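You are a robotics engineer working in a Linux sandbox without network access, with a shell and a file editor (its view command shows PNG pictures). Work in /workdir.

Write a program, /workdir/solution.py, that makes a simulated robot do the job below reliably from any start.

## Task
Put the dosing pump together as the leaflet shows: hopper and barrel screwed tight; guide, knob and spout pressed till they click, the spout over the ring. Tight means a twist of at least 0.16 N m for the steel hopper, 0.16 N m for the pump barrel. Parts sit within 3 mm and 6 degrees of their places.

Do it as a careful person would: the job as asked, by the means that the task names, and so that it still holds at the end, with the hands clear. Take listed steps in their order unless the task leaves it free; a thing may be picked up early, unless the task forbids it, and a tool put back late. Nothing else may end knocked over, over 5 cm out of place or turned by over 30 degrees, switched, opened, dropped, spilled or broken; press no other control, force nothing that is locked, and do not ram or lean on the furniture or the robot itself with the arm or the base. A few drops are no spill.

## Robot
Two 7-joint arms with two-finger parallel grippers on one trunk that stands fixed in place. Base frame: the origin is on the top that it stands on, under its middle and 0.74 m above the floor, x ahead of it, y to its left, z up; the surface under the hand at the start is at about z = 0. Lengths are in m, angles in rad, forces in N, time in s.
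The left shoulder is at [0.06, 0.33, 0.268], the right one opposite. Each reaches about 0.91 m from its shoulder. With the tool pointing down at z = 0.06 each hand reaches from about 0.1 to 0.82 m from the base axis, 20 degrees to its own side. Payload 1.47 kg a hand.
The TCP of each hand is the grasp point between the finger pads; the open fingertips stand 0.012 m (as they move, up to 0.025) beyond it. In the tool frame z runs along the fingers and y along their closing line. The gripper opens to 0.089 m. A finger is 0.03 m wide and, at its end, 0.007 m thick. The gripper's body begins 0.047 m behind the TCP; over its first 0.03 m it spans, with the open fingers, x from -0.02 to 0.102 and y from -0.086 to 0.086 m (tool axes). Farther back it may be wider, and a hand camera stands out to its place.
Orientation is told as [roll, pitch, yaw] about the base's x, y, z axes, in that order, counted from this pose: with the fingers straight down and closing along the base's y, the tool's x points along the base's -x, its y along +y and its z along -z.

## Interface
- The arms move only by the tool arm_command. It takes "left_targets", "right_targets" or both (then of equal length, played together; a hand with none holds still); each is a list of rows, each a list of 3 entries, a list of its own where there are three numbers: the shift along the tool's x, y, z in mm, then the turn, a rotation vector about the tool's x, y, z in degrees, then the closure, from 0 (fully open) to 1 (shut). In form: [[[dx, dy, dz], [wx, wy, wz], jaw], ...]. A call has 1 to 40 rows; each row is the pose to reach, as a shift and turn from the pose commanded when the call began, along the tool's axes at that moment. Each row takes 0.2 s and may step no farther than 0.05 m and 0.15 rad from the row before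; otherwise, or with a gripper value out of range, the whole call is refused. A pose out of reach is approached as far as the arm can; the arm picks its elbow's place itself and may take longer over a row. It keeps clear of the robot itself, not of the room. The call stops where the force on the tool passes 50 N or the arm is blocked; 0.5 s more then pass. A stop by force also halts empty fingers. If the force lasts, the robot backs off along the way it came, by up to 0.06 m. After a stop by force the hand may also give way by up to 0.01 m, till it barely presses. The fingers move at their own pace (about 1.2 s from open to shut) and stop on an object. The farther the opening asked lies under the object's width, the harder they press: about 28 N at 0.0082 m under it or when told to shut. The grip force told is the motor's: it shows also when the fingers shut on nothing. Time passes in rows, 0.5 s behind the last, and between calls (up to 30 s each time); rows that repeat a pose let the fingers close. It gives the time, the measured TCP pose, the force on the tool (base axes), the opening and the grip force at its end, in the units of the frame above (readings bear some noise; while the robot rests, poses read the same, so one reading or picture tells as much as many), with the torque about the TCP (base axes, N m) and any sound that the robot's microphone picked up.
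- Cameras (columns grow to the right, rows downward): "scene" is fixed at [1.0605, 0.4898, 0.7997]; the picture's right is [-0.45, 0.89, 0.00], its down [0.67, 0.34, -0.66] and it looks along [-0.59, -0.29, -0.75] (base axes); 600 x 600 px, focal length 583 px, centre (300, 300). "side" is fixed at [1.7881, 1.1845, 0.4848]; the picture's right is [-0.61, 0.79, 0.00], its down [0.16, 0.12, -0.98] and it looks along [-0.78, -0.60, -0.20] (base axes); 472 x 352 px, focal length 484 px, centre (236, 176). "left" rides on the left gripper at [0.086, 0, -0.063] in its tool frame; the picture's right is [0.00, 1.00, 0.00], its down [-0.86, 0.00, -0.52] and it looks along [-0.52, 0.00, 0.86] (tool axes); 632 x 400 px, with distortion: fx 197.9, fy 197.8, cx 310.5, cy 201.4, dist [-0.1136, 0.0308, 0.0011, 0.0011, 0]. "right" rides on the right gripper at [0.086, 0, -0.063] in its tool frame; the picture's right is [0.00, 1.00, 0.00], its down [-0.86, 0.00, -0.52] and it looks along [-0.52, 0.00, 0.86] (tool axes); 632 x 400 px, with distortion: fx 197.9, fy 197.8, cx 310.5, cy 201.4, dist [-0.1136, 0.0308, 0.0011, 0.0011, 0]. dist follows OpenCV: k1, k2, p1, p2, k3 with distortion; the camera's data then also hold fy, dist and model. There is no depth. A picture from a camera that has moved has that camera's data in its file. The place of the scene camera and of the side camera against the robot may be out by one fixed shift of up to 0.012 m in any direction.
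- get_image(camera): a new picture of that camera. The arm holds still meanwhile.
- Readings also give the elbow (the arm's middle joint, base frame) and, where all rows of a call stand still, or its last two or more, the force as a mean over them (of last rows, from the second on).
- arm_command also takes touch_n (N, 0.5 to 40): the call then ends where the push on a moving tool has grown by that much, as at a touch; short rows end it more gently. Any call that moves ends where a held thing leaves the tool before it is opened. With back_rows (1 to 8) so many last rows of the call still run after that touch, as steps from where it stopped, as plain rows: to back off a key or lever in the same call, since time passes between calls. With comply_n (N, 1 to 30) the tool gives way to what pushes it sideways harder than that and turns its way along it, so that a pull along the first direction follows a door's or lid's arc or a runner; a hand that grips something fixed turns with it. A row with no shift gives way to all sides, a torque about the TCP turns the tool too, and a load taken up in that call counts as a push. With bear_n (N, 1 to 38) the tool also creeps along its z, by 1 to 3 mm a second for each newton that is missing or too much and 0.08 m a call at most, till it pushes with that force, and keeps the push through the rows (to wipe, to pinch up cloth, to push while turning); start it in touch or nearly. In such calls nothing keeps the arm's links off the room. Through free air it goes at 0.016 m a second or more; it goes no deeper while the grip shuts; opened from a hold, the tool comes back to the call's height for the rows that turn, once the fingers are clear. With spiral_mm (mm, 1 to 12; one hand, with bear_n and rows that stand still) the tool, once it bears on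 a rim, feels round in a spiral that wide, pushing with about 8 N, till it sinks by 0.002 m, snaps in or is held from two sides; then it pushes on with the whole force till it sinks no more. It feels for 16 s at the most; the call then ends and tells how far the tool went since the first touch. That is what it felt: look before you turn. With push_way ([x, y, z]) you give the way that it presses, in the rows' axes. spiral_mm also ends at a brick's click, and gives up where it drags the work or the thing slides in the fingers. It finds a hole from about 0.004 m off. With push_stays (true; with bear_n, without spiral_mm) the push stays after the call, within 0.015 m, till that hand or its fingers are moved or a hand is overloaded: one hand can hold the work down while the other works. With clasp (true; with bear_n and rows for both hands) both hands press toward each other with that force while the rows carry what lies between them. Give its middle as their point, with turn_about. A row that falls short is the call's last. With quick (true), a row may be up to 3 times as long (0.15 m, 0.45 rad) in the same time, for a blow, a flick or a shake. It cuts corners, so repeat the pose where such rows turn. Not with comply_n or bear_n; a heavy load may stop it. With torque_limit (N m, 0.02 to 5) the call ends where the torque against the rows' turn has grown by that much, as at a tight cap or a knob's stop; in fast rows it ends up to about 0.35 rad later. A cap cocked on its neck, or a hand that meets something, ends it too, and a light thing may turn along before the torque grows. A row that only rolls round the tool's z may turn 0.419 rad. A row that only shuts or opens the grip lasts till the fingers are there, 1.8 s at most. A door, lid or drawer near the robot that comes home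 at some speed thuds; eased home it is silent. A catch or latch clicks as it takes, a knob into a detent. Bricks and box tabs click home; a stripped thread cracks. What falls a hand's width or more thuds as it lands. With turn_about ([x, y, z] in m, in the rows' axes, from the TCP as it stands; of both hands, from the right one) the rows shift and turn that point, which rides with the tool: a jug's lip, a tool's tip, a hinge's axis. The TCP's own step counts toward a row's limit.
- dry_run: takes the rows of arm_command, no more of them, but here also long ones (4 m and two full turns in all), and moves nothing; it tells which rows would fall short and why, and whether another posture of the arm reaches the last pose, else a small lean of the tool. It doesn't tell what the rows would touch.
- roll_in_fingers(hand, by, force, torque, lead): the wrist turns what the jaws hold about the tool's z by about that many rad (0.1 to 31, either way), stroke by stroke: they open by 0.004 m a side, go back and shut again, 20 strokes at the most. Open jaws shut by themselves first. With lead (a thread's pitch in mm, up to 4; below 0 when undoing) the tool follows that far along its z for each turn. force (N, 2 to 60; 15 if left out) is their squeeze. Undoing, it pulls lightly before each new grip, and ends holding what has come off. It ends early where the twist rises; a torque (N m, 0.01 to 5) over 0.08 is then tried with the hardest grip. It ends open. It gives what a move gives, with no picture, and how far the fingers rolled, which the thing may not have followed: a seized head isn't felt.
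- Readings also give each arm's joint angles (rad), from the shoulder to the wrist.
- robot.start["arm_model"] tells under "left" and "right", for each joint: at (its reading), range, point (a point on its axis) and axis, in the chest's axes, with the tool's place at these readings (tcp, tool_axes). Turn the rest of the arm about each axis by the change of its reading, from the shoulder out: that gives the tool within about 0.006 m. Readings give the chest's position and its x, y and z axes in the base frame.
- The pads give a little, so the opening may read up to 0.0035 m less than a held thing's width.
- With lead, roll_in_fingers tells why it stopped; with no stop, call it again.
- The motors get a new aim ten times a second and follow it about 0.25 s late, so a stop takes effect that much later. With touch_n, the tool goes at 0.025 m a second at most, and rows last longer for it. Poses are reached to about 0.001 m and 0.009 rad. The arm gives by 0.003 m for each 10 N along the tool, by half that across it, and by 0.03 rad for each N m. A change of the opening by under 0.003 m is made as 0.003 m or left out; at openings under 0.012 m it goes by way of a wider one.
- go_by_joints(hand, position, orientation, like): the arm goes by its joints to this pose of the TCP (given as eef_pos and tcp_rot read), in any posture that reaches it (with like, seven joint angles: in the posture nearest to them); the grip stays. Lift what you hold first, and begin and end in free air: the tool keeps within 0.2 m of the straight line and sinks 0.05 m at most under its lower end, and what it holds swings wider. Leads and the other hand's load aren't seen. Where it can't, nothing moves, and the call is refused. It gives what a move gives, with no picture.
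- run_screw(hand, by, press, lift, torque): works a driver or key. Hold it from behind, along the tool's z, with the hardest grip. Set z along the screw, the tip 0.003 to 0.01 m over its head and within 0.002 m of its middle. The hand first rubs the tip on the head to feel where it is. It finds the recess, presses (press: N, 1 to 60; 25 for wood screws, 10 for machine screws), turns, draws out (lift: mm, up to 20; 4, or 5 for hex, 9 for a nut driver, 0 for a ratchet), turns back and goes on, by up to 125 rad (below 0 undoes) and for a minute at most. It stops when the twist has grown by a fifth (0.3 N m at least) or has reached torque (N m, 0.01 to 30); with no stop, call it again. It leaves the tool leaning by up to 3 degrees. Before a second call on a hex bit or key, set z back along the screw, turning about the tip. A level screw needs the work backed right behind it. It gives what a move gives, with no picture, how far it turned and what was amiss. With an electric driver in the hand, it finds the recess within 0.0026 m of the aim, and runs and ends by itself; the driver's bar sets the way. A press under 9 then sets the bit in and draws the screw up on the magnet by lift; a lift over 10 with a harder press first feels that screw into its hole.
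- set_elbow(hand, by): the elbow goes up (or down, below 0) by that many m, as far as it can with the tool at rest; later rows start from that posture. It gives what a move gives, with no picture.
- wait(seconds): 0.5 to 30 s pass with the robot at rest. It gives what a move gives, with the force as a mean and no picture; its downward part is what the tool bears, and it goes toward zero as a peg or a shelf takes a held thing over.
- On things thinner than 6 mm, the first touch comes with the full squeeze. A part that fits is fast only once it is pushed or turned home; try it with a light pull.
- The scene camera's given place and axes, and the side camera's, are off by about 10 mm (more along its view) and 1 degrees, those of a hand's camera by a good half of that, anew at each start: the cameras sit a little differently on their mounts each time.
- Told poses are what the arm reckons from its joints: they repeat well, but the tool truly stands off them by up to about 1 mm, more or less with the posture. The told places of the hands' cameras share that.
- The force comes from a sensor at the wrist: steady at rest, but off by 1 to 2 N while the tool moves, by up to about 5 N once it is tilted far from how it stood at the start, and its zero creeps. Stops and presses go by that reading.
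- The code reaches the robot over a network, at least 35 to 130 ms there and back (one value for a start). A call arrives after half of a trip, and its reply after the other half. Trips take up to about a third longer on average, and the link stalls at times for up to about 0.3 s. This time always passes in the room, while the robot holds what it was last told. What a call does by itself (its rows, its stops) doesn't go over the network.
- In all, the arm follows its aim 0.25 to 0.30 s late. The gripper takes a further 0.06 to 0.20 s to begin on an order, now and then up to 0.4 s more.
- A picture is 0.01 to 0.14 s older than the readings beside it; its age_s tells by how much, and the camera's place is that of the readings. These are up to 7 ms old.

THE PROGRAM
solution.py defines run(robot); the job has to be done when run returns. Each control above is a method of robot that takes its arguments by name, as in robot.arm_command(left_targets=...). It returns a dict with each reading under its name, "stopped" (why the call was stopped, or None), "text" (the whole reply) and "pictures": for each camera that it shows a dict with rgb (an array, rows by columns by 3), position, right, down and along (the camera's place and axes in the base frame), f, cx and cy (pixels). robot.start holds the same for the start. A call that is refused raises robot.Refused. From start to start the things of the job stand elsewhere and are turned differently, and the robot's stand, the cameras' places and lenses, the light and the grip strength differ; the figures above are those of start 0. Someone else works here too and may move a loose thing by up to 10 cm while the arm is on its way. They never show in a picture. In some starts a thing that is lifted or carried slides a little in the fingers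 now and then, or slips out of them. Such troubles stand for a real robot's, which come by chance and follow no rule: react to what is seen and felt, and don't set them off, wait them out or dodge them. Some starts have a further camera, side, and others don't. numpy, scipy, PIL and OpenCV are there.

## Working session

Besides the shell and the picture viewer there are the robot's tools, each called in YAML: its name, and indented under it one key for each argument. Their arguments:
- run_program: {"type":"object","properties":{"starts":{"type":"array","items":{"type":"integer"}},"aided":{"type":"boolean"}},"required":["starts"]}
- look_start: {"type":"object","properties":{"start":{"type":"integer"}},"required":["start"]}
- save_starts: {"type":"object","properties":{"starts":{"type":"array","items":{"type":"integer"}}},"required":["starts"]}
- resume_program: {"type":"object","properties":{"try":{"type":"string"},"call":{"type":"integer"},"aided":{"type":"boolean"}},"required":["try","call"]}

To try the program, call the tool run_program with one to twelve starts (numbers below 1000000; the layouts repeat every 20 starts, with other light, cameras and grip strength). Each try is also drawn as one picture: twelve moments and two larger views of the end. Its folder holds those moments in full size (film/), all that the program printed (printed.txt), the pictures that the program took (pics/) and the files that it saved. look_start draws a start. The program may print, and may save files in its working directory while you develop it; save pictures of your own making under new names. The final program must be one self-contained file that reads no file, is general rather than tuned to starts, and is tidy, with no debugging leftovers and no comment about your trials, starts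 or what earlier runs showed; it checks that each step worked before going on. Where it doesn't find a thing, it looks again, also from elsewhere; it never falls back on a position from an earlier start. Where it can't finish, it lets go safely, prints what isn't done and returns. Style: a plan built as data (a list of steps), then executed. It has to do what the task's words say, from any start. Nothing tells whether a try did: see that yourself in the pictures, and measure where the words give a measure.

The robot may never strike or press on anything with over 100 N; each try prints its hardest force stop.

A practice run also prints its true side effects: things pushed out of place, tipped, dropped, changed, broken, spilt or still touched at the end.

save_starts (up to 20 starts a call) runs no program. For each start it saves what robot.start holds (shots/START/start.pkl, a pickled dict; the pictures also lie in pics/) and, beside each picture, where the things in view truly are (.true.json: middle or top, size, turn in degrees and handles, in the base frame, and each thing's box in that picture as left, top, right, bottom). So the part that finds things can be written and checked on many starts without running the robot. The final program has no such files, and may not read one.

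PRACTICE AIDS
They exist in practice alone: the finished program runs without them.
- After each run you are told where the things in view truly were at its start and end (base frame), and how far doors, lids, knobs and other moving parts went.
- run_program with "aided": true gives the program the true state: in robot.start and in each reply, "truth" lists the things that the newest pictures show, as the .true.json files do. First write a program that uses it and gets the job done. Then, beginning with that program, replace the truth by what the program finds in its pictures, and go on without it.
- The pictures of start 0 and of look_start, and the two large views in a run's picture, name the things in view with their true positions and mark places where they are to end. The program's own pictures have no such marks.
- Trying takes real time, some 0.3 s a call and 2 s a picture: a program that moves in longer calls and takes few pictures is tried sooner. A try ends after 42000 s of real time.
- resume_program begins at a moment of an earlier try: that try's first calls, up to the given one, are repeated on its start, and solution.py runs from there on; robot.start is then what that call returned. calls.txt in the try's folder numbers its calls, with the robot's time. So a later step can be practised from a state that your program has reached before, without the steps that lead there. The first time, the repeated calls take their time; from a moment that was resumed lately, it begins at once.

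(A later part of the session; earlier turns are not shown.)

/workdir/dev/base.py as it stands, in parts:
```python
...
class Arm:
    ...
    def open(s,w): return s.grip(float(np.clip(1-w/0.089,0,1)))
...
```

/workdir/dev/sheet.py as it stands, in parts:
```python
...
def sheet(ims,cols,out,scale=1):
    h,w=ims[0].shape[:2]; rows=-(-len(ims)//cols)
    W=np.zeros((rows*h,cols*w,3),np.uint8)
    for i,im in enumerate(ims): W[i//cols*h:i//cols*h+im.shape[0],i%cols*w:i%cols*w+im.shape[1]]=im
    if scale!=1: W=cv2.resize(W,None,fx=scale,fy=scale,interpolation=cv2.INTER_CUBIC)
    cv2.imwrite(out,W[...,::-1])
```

```bash
cd /workdir; ls; ls dev runs view shots | head -150
```

```text
dev
pics
runs
shots
solution.py
start0
view
dev:
ba.py
base.py
e1.py
e2.py
e3.py
e4.py
e5.py
e6.py
e7.py
e8.py
geo.py
kin.py
sheet.py
x4.npy

runs:
002_start2
003_start2
004_start4
005_start4
006_start4
007_start4
008_start4
009_start4
010_start4
011_start4

shots:
0
1
10
11
12
13
14
15
16
17
18
19
2
3
4
5
6
7
8

view:
a.png
b.png
leaf.png
scenes0.png
scenes12.png
scenes18.png
scenes6.png
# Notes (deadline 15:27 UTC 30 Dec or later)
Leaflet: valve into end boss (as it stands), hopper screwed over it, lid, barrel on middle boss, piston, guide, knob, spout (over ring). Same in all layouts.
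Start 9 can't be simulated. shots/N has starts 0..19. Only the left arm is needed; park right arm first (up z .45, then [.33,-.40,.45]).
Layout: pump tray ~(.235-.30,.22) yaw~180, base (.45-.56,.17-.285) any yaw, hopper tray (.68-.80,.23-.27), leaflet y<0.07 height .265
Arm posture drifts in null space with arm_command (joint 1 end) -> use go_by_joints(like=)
Left q7 = yaw - azimuth + pi (limit 3.054) -> keep yaw-azimuth in (-6.19,-0.09), middle -pi = camera on the outer side. Vertical-tool reach 0.72 from shoulder (.06,.33): lid & hopper need a tilted grasp.
Vertical tool needs r>=~0.22 from shoulder (q4 limit) -> spout (r .14-.19) needs tilt. Gripper = xArm G1: finger pivot y = w/2+.026 (+.012 radius), .049..037 behind TCP; tips .012(open)..025(shut) beyond TCP.
```

```bash
cd /workdir; cat dev/base.py; cat dev/geo.py; cat dev/kin.py
```

```text
import numpy as np, pickle, cv2
from scipy.spatial.transform import Rotation as Rot
R0=np.diag([-1.,1.,-1.])
PI=np.pi
def rpy2R(r): return Rot.from_euler('xyz',r).as_matrix()@R0
def ori(yaw,tilt=0): return rpy2R([0,tilt,yaw])
SH=np.array([0.06,0.33])
def az(p): return np.arctan2(p[1]-SH[1],p[0]-SH[0])
def unwrap(yaw,p): return az(p)-PI+(yaw-az(p))%(2*PI)-PI
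class Arm:
    def __init__(s,robot,hand='left',last=None):
        s.r=robot; s.h=hand; s.last=last or robot.start; s.jaw=0.0; s.shots=[]; s.sync()
    def sync(s):
        s.gp=s.p; s.gR=s.R; r=s.last[s.h+'_tcp_rot']; q=s.q
        s.yaw=r[2]; s.tilt=r[1]
        if s.h=='left':
            est=q[6]-PI-q[0]+q[2]-q[4]*np.cos(q[5]); est=q[6]-PI+az(s.p)
            s.yaw+=2*PI*np.round((est-s.yaw)/(2*PI))
    @property
    def q(s): return np.array(s.last[s.h+'_joint angles'])
    @property
    def p(s): return np.array(s.last[s.h+'_eef_pos'])
    @property
    def F(s): return np.array(s.last[s.h+'_contact_force'])
    @property
    def w(s): return s.last[s.h+'_grip_width']
    @property
    def R(s): return rpy2R(s.last[s.h+'_tcp_rot'])
    def cmd(s,rows,**k):
        s.last=s.r.arm_command(**{s.h+'_targets':rows},**k); return s.last
    def brief(s,tag='',q=False):
        l=s.last;h=s.h
        extra=[x for x in l['text'].split('\n') if not x.startswith(('left_','right_','chest','clock','left joints','stopped'))]
        print(tag,'t',l['clock'],'p',l[h+'_eef_pos'],'r',l[h+'_tcp_rot'],'F',l[h+'_contact_force'],'T',l[h+'_wrist_torque'],'w',l[h+'_grip_width'],l[h+'_finger_force'],l['stopped'] or '',extra or '',s.q.round(2).tolist() if q else '')
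    def move(s,p=None,yaw=None,tilt=None,jaw=None,step=0.04,ang=0.13,hold=0,**k):
        if jaw is not None: s.jaw=jaw
        p=s.gp.copy() if p is None else np.array(p,float); yaw=s.yaw if yaw is None else yaw; tilt=s.tilt if tilt is None else tilt
        n=int(max(1,np.ceil(np.linalg.norm(p-s.gp)/step),np.ceil(np.hypot(yaw-s.yaw,tilt-s.tilt)/ang)))
        way=[(s.gp+(p-s.gp)*i/n,s.yaw+(yaw-s.yaw)*i/n,s.tilt+(tilt-s.tilt)*i/n) for i in range(1,n+1)]
        way+=[way[-1]]*hold
        while way:
            m=20 if abs(way[-1][1]-s.yaw)>3 else 40
            part,way=way[:m],way[m:]
            s.cmd([[(s.gR.T@(a-s.gp)*1000).tolist(),np.degrees(Rot.from_matrix(s.gR.T@ori(b,c)).as_rotvec()).tolist(),s.jaw] for a,b,c in part],**k)
            if s.last['stopped'] or 'out of reach' in s.last['text'] or 'bear_n' in k or 'comply_n' in k:
                s.sync(); break
            s.gp,s.yaw,s.tilt=part[-1]; s.gR=ori(s.yaw,s.tilt)
        return s.last
    def grip(s,jaw):
        s.jaw=jaw; return s.cmd([[[0,0,0],[0,0,0],jaw]])
    def open(s,w): return s.grip(float(np.clip(1-w/0.089,0,1)))
    def wait(s,t=0.5): s.last=s.r.wait(seconds=t)
    def shot(s,tag,cam=None):
        cam=cam or s.h
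        o=s.r.get_image(camera=cam)
        pic=o['pictures'][cam]
        s.shots.append(dict(tag=tag,cam=cam,pic=pic,p=s.p,R=s.R,gp=s.gp,gR=s.gR,q=s.q,w=s.w,truth=o.get('truth')))
        return o
    def save(s):
        pickle.dump(s.shots,open('shots.pkl','wb'))
CAM=np.array([0.086,0,-0.063]); ALONG=np.array([-0.5161,0,0.8565])
def things(o):
    t=o['truth']; t=t['things'] if isinstance(t,dict) else t
    return {x['name']:x for x in t}
def park(robot):
    b=Arm(robot,'right')
    b.move([b.p[0],b.p[1],0.45]); b.move([0.33,-0.40,0.45])
    return Arm(robot,last=b.last)
def tipd(w): return .055*np.sqrt(1-((w/2-.009)/.055)**2)-.030
def basef(T):
    B=T['dosing pump base']; c=np.array(B['centre'])*[1,1,0]; y=np.radians(B['yaw'])
    ex=np.array([np.cos(y),np.sin(y),0]); ey=np.array([-np.sin(y),np.cos(y),0])
    return (lambda u,v,z: c+ex*u+ey*v+[0,0,z]),y
def tr(a,*names):
    T=things(a.r.get_image(camera='scene'))
    for n in names:
        for k,t in T.items():
            if n in k and 'tray' not in k: print('   TRUE',k,t['centre'],t['yaw'],t['tilt'],t['foot_top_z'],{x:y for x,y in t.items() if x not in('name','centre','size','yaw','tilt','foot_top_z','box')} or '')
    return T
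def at(c,z): return np.array([c[0],c[1],z])
STILL=[[0,0,0],[0,0,0]]
def press(a,n,rows=3,**k):
    a.cmd([STILL+[a.jaw]]*rows,bear_n=n,**k); a.sync()
def tcp_for(G,yaw,tilt,w,e): return np.array(G)-ori(yaw,tilt)[:,2]*(tipd(w)-e)
def Tz(a): return a.last['left_wrist_torque'][2]
def jawfor(w): return float(1-w/0.089)
def fine(a,p,yaw=None,tilt=None):
    yaw=a.yaw if yaw is None else yaw; tilt=a.tilt if tilt is None else tilt
    a.move(p,yaw,tilt,hold=1)
    for i in range(4):
        if np.linalg.norm(a.p-p)<0.0006 and Rot.from_matrix(a.R.T@ori(yaw,tilt)).magnitude()<0.005: break
        a.sync(); a.move(p,yaw,tilt,hold=1)
import sys; sys.path.insert(0,'dev')
from ba import *; from sheet import sheet
def proj(pic,P,x):
    c,R=camof(pic); c=c+R@x[:3]; R=R@Rot.from_rotvec(x[3:6]).as_matrix()
    q=(P-c)@R; z=np.maximum(q[...,2],1e-3); a=q[...,0]/z;b=q[...,1]/z; r=a*a+b*b; k=pic['dist']
    g=1+k[0]*r+k[1]*r*r
    return np.stack([pic['cx']+pic['f']*(a*g+2*k[2]*a*b+k[3]*(r+2*a*a)),pic['cy']+pic['fy']*(b*g+k[2]*(r+2*b*b)+2*k[3]*a*b)],-1)
def rect(pic,x,o,eu,ev,ur,vr,res):
    u,v=np.meshgrid(np.arange(*ur,res),np.arange(*vr,res*np.sign(vr[1]-vr[0])))
    m=proj(pic,o+u[...,None]*eu+v[...,None]*ev,x).astype('f4')
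    return cv2.remap(pic['rgb'],m[...,0],m[...,1],cv2.INTER_CUBIC)
def grid(im,ur,vr,res,st=0.01):
    im=im.copy()
    for u in np.arange(np.ceil(ur[0]/st),ur[1]/st):
        X=int(round((u*st-ur[0])/res)); im[::4,min(X,im.shape[1]-1)]=(255,0,0); cv2.putText(im,str(int(round(u*st*1000))),(X+1,10),0,0.35,(255,255,0),1)
    for v in np.arange(np.ceil(min(vr)/st),max(vr)/st):
        Y=int(round(abs(v*st-vr[0])/res)); im[min(Y,im.shape[0]-1),::4]=(255,0,0); cv2.putText(im,str(int(round(v*st*1000))),(1,Y-1),0,0.35,(255,255,0),1)
    return im
import numpy as np
from scipy.spatial.transform import Rotation as Rot
class Kin:
    def __init__(s,start,hand='left'):
        m=start['arm_model'][hand]; s.at=np.array(m['at']); s.range=np.array(m['range'])
        s.pt=np.array(m['point'])+start['chest position']; s.ax=np.array(m['axis']); s.ax/=np.linalg.norm(s.ax,axis=1)[:,None]
        s.tcp=np.array(m['tcp'])+start['chest position']; s.R=np.array(m['tool_axes']).T
    def fk(s,q):
        R=np.eye(3); t=np.zeros(3); J=[]
        for a,p,d in zip(s.ax,s.pt,q-s.at):
            J.append((R@a,R@p+t))
            Q=Rot.from_rotvec(a*d).as_matrix(); t=t+R@(p-Q@p); R=R@Q
        p=R@s.tcp+t
        return p,R@s.R,np.array([np.r_[np.cross(a,p-c),a] for a,c in J]).T,J
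    def ik(s,p,R,q):
        q=np.array(q,float)
        for _ in range(200):
            P,Q,J,_j=s.fk(q); e=np.r_[p-P,Rot.from_matrix(R@Q.T).as_rotvec()]
            J=J.copy(); J[:,2]=0
            dq=J.T@np.linalg.solve(J@J.T+1e-4*np.eye(6),e); q+=dq/max(1,np.abs(dq).max()/0.2)
            q=np.clip(q,s.range[:,0],s.range[:,1])
            if np.abs(e).max()<1e-5: break
        return q,np.abs(e).max()
```

```bash
cd /workdir; cat dev/ba.py; cat dev/sheet.py; cat dev/e5.py; cat dev/e8.py; ls runs/*; ls shots/0 shots/0/pics
```

```text
import sys; sys.path.insert(0,'dev')
from base import *
from scipy.optimize import least_squares
np.set_printoptions(precision=4,suppress=True,linewidth=160)
def camof(pic): return np.array(pic['position']),np.array([pic['right'],pic['down'],pic['along']]).T
def undist(pic,uv,k=None):
    K=np.array([[pic['f'],0,pic['cx']],[0,pic['fy'],pic['cy']],[0,0,1.]])
    return cv2.undistortPointsIter(np.array(uv,float).reshape(-1,1,2),K,np.array(pic['dist']),None,None,(3,50,1e-9)).reshape(-1,2)
def matches(S):
    sift=cv2.SIFT_create(contrastThreshold=0.015)
    F=[]
    for s in S:
        g=cv2.cvtColor(s['pic']['rgb'],cv2.COLOR_RGB2GRAY)
        m=np.full(g.shape,255,np.uint8); m[240:,120:280]=0; m[240:,350:540]=0; m[370:]=0
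        k,d=sift.detectAndCompute(g,m); F.append((np.array([x.pt for x in k])-0.25,d))
    M=[]
    for i in range(len(S)):
        for j in range(i):
            mm=cv2.BFMatcher().knnMatch(F[i][1],F[j][1],k=2)
            for a,b in mm:
                if a.distance<0.65*b.distance: M.append((i,j,*F[i][0][a.queryIdx],*F[j][0][a.trainIdx]))
    return np.array(M)
def solve(S,M,intr=False):
    I=M[:,0].astype(int);J=M[:,1].astype(int)
    C=np.array([camof(s['pic'])[0] for s in S]);R=np.array([camof(s['pic'])[1] for s in S])
    def res(x,sel):
        pic=dict(S[0]['pic'])
        if intr:
            pic['f']+=x[6];pic['fy']+=x[6];pic['cx']+=x[7];pic['cy']+=x[8];pic['dist']=pic['dist']+[x[9],x[10],0,0,0]
        Rr=R@Rot.from_rotvec(x[3:6]).as_matrix(); Cc=C+R@x[:3]
        a=np.c_[undist(pic,M[sel,2:4]),np.ones(sel.sum())];b=np.c_[undist(pic,M[sel,4:6]),np.ones(sel.sum())]
        a=np.einsum('nij,nj->ni',Rr[I[sel]],a);b=np.einsum('nij,nj->ni',Rr[J[sel]],b)
        t=Cc[I[sel]]-Cc[J[sel]]
        e=np.sum(np.cross(a,b)*t,1)
        return 198*e/np.sqrt(np.sum(np.cross(a,t)**2,1)+np.sum(np.cross(b,t)**2,1))
    x=np.zeros(11 if intr else 6); sel=np.linalg.norm(C[I]-C[J],axis=1)>0.03; al=sel.copy()
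    for th in (8,3,1.5,1):
        r=np.full(len(M),99.); r[al]=res(x,al); sel=np.abs(r)<th
        o=least_squares(res,x,args=(sel,),loss='cauchy',f_scale=th/3,x_scale='jac'); x=o.x
    sd=np.sqrt(np.diag(np.linalg.inv(o.jac.T@o.jac)))*np.std(o.fun)
    print(sel.sum(),np.std(o.fun),np.median(np.abs(o.fun)),'\n',x,'\n',sd)
    return x
if __name__=='__main__':
    S=pickle.load(open(sys.argv[1],'rb'))[12:]
    for s in S[:8]:
        c,R=camof(s['pic']); print(s['R'].T@(c-s['p']),Rot.from_matrix(s['R'].T@R).as_rotvec())
    M=matches(S); print(len(M)); solve(S,M); solve(S,M,True)
import sys,pickle,cv2,numpy as np
def sheet(ims,cols,out,scale=1):
    h,w=ims[0].shape[:2]; rows=-(-len(ims)//cols)
    W=np.zeros((rows*h,cols*w,3),np.uint8)
    for i,im in enumerate(ims): W[i//cols*h:i//cols*h+im.shape[0],i%cols*w:i%cols*w+im.shape[1]]=im
    if scale!=1: W=cv2.resize(W,None,fx=scale,fy=scale,interpolation=cv2.INTER_CUBIC)
    cv2.imwrite(out,W[...,::-1])
def run(robot):
    a=Arm(robot); T=tr(a,'steel'); B,by=basef(T)
    h=at(T['steel hopper']['centre'],0); l=T['hopper lid']['centre']
    a.move(at(h,0.24),jaw=0.5); a.move(at(h,0.24),az(l)-PI,0.4); y=az(l)-PI
    g=tcp_for(at(l,0.0265),y,0.4,0.018,0.006)
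    a.move(at(g,0.2)-[0.03,0,0]);a.move(g+[0,0,0.05]); a.shot('lid pre'); a.move(g); a.brief('at lid',1); a.grip(1); a.brief('grip'); a.shot('lid grip')
    a.move(g+[0,0,0.06]); a.brief('lift'); tr(a,'lid'); a.shot('lid held')
    a.move(at(g,0.2)-[0.04,0,0])
    g=tcp_for(h+[0,0,0.171+0.0225],y,0.4,0.018,0.006)
    a.move(g+[0,0,0.03]); a.move(g+[0,0,0.012],hold=1); a.shot('lid over'); tr(a,'lid')
    a.move(g-[0,0,0.005],touch_n=4); a.brief('down'); tr(a,'lid')
    a.open(0.035); tr(a,'lid'); a.move(g+[0,0,0.04]); a.shot('lid on')
    b=T['pump barrel']['centre']; y=az(b)-PI
    a.move(at(b,0.25),y,0,jaw=jawfor(0.055)); a.brief('high',1); a.move(at(b,0.13)); a.shot('barrel pre')
    a.move(at(b,0.086)); a.brief('at barrel',1); a.grip(1); a.brief('grip'); a.shot('barrel grip')
    a.move(at(b,0.21)); a.brief('lift',1); tr(a,'barrel'); a.shot('barrel held')
    t=B(.008,.02,0); y=unwrap(by-PI,t)
    a.move(at(t+0.07*np.array([np.cos(by),np.sin(by),0]),0.21),y); a.move(at(t,0.19)); a.move(at(t,0.178),hold=1); a.brief('over',1); a.shot('barrel over'); tr(a,'barrel')
    a.move(at(t,0.155),touch_n=4); a.brief('down'); tr(a,'barrel')
    a.save()
    y0=a.yaw
    for i in range(14):
        a.move(a.gp-[0,0,0.0005],y0-0.6,torque_limit=0.08,hold=1); a.brief('turn'); tr(a,'barrel')
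        if a.last['stopped']: break
        a.open(0.040); a.move(yaw=y0+0.6); a.brief('back'); a.grip(1)
    for i in range(10):
        a.move(yaw=a.yaw-0.04,hold=2); a.brief('fine')
        if Tz(a)>0.27: break
    a.open(0.04); tr(a,'barrel','base','lid'); a.move(yaw=y0); a.move(at(t,0.24)); a.shot('barrel on')
    a.save()
def run(robot):
    a=Arm(robot); a.jaw=1; T=tr(a,'barrel'); B,by=basef(T)
    t=np.array([0.4942,0.2210,0]); yb=a.yaw
    fine(a,at(t+[0.0003,-0.0005,0],0.18),yb,0); a.brief('over')
    a.move(at(t,0.16),touch_n=4); a.brief('down'); tr(a,'guide','pump piston')
    for f in (8,14,20,26,32,38):
        press(a,f,4); a.brief('press'); tr(a,'guide')
        if 'click' in a.last['text']: break
    a.open(0.05); a.sync(); a.move(at(t,0.24),yb,0); a.shot('guide on'); T.update(tr(a,'guide','pump piston'))
    g=T['piston knob']['centre']; y=az(g)-PI
    a.move(at(g,0.24),y,jaw=jawfor(0.05)); fine(a,at(g,0.08)); a.shot('knob pre'); fine(a,at(g,0.038)); a.grip(1); a.brief('grip'); a.shot('knob grip')
    a.move(at(g,0.25)); a.brief('lift'); tr(a,'knob'); a.shot('knob held')
    a.move(at(t,0.25),yb); fine(a,at(t,0.225)); a.shot('knob over'); tr(a,'knob','pump piston')
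    a.move(at(t,0.19),touch_n=4); a.brief('down'); tr(a,'knob','pump piston')
    for f in (8,14,20,26,32,38):
        press(a,f,4); a.brief('press'); tr(a,'knob')
        if 'click' in a.last['text']: break
    a.open(0.045); a.sync(); a.move(at(t,0.27),yb,0); a.shot('knob on'); T.update(tr(a,'knob','spout'))
    s=np.array([0.25,0.275,0]); y=-PI/2; tl=0.52
    g=tcp_for(at(s,0.0685),y,tl,0.007,0.0)
    a.move([0.33,0.22,0.27],jaw=jawfor(0.03)); a.move(at(g,0.2),y,tl); a.brief('high',1); fine(a,g+[0,0,0.04]); a.shot('spout pre'); fine(a,g); a.brief('at',1); a.grip(1); a.brief('grip'); a.shot('spout grip')
    a.move(g+[0,0,0.05]); a.brief('lift'); tr(a,'spout'); a.shot('spout held')
    a.move(at(g,0.2)); a.move([0.33,0.25,0.29]); t=B(.066,.02,0); y=unwrap(by-1.5*PI,t)
    g=tcp_for(at(t,0.0685+0.039),y,tl,0.007,0.0)
    a.move(at(g,0.29),y); a.brief('high',1); fine(a,g+[0,0,0.02]); a.brief('over',1); a.shot('spout over'); tr(a,'spout'); a.shot('x','side')
    a.move(g-[0,0,0.005],touch_n=4); a.brief('down'); tr(a,'spout')
    for f in (8,14,20,26,32,38):
        press(a,f,4,push_way=(a.gR.T@[0,0,-1.]).tolist()); a.brief('press'); tr(a,'spout')
        if 'click' in a.last['text']: break
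    a.open(0.02); a.sync(); a.move(a.gp-0.08*a.gR[:,2]); a.shot('spout on'); tr(a,'spout','base','knob','guide','pump piston')
    a.save()
runs/002_start2:
calls.txt
film.png
printed.txt
shots.pkl
solution.py

runs/003_start2:
calls.txt
film.png
printed.txt
shots.pkl
solution.py

runs/004_start4:
calls.txt
film
film.png
pics
printed.txt
shots.pkl
solution.py

runs/005_start4:
calls.txt
film
film.png
pics
printed.txt
shots.pkl
solution.py

runs/006_start4:
calls.txt
film
film.png
pics
printed.txt
solution.py

runs/007_start4:
calls.txt
film
film.png
pics
printed.txt
solution.py

runs/008_start4:
calls.txt
film
film.png
pics
printed.txt
shots.pkl
solution.py

runs/009_start4:
calls.txt
film
film.png
pics
printed.txt
shots.pkl
solution.py

runs/010_start4:
calls.txt
film
film.png
pics
printed.txt
solution.py

runs/011_start4:
calls.txt
film
film.png
pics
printed.txt
shots.pkl
solution.py
shots/0:
pics
start.pkl

shots/0/pics:
000_left.json
000_left.png
000_left.true.json
000_right.json
000_right.png
000_right.true.json
000_scene.json
000_scene.png
000_scene.true.json
000_side.json
000_side.png
000_side.true.json
```

View /workdir/start0/pics/000_scene.png

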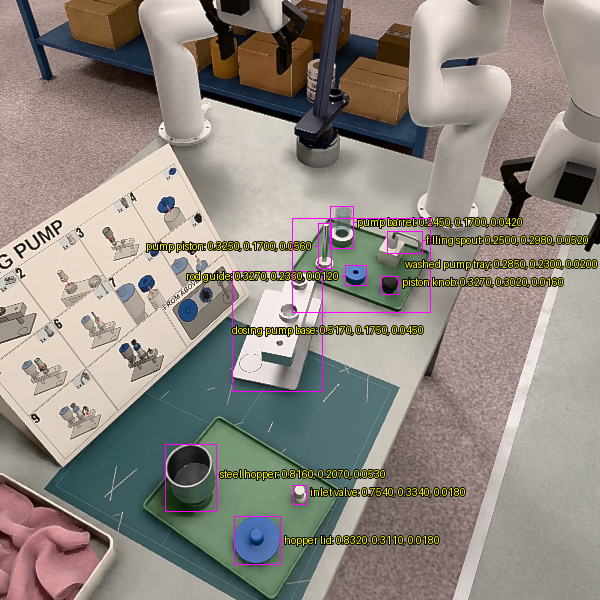

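View /workdir/view/scenes0.png

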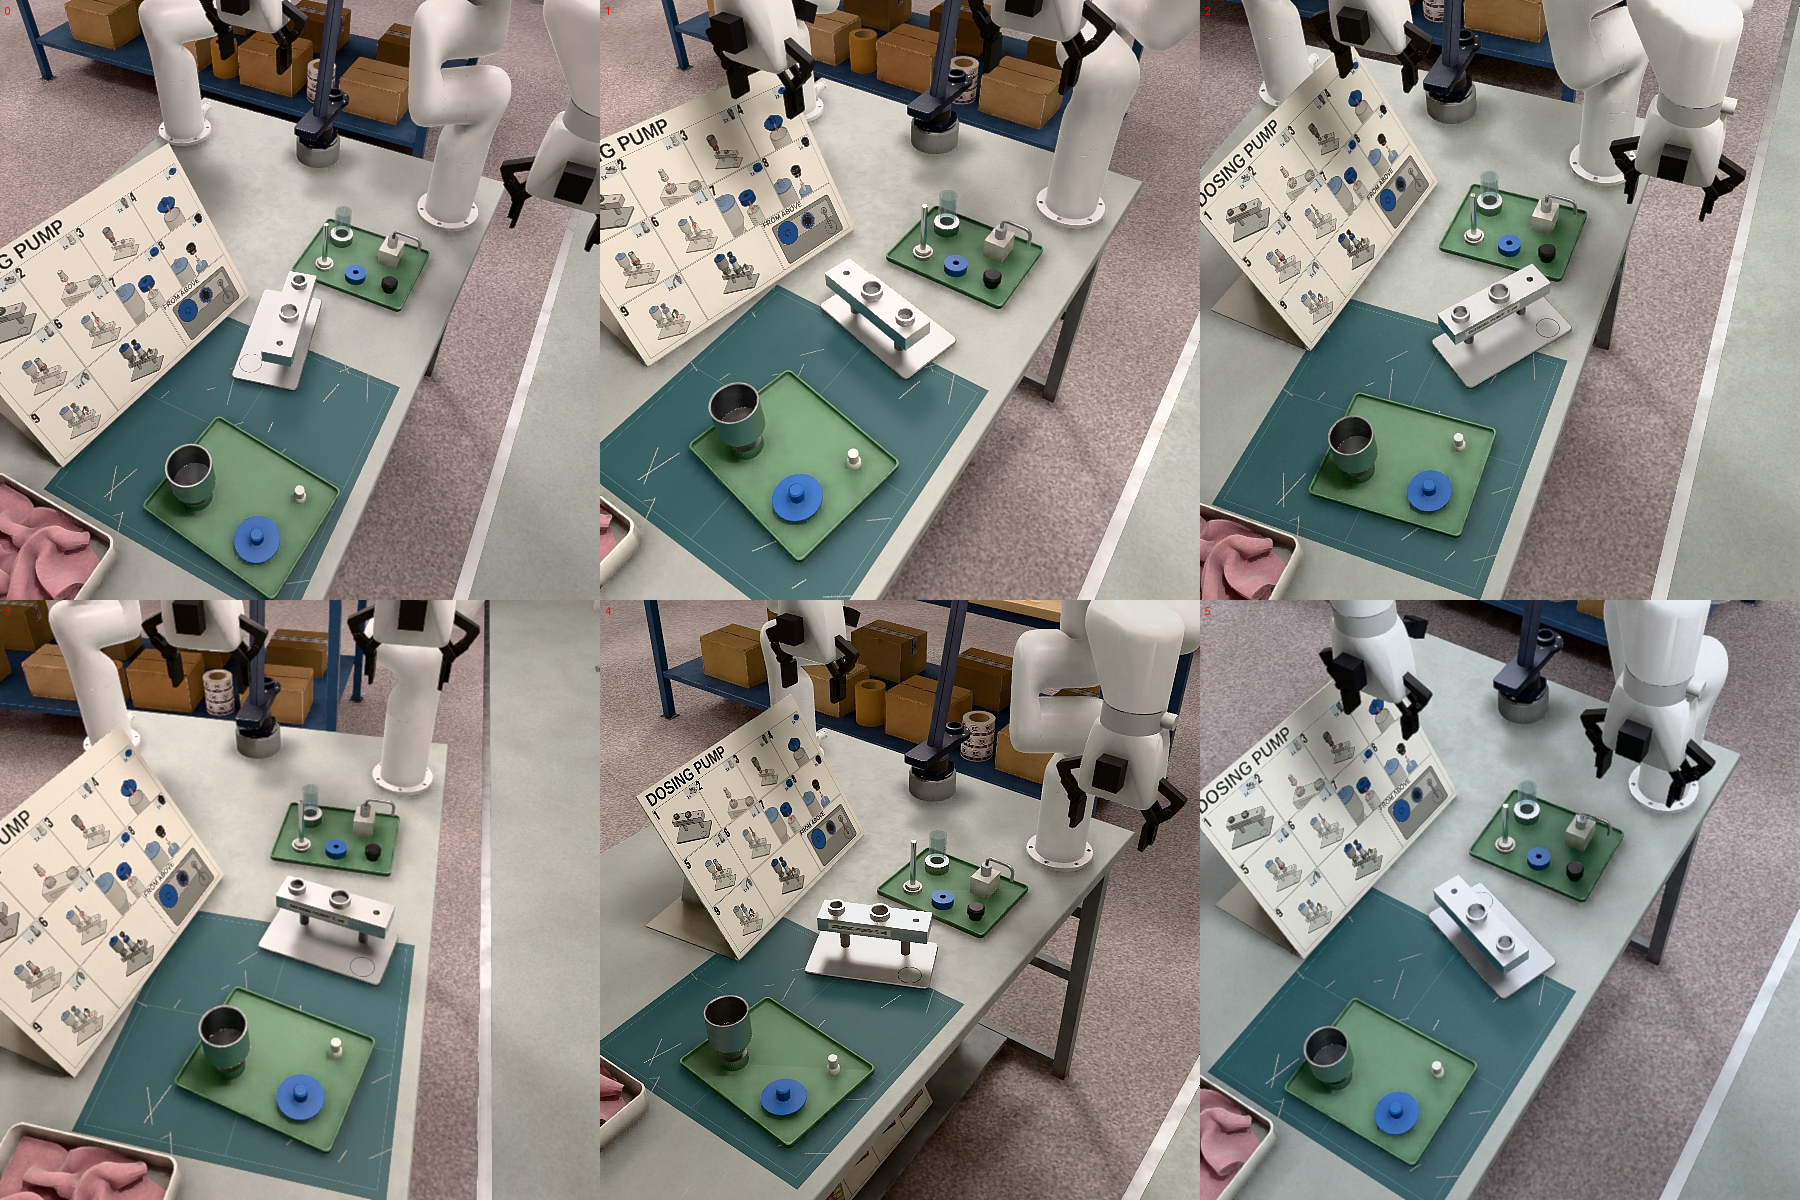

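```bash
cd /workdir; cat > dev/v1.py <<'E'
import sys; sys.path.insert(0,'dev')
from sheet import *
for r in ('005','008','009','011'):
    S=pickle.load(open(f'runs/{r}_start4/shots.pkl','rb'))
    ims=[]
    for s in S:
        if s['cam']!='left': continue
        im=np.ascontiguousarray(s['pic']['rgb'][::-1,::-1]); cv2.putText(im,s['tag']+' z%.3f'%s['p'][2],(5,15),0,0.5,(255,255,0),1); ims.append(im)
    print(r,[s['tag'] for s in S])
    sheet(ims,3,f'view/h{r}.png')
E
python3 dev/v1.py
```

```text
005 ['valve pre', 'valve grip', 'valve held', 'valve over', 'valve in', 'hopper pre', 'hopper grip', 'hopper held', 'hopper over', 'hopper on']
008 ['lid pre', 'lid grip', 'lid held', 'lid over', 'lid on', 'barrel pre', 'barrel grip', 'barrel held', 'barrel over', 'barrel on']
009 ['piston pre', 'piston grip', 'piston held', 'piston over', 'piston in', 'guide pre', 'guide grip', 'guide held', 'guide over']
011 ['guide on', 'knob pre', 'knob grip', 'knob held', 'knob over', 'knob on', 'spout pre', 'spout grip', 'spout held', 'spout over', 'x', 'spout on']
```

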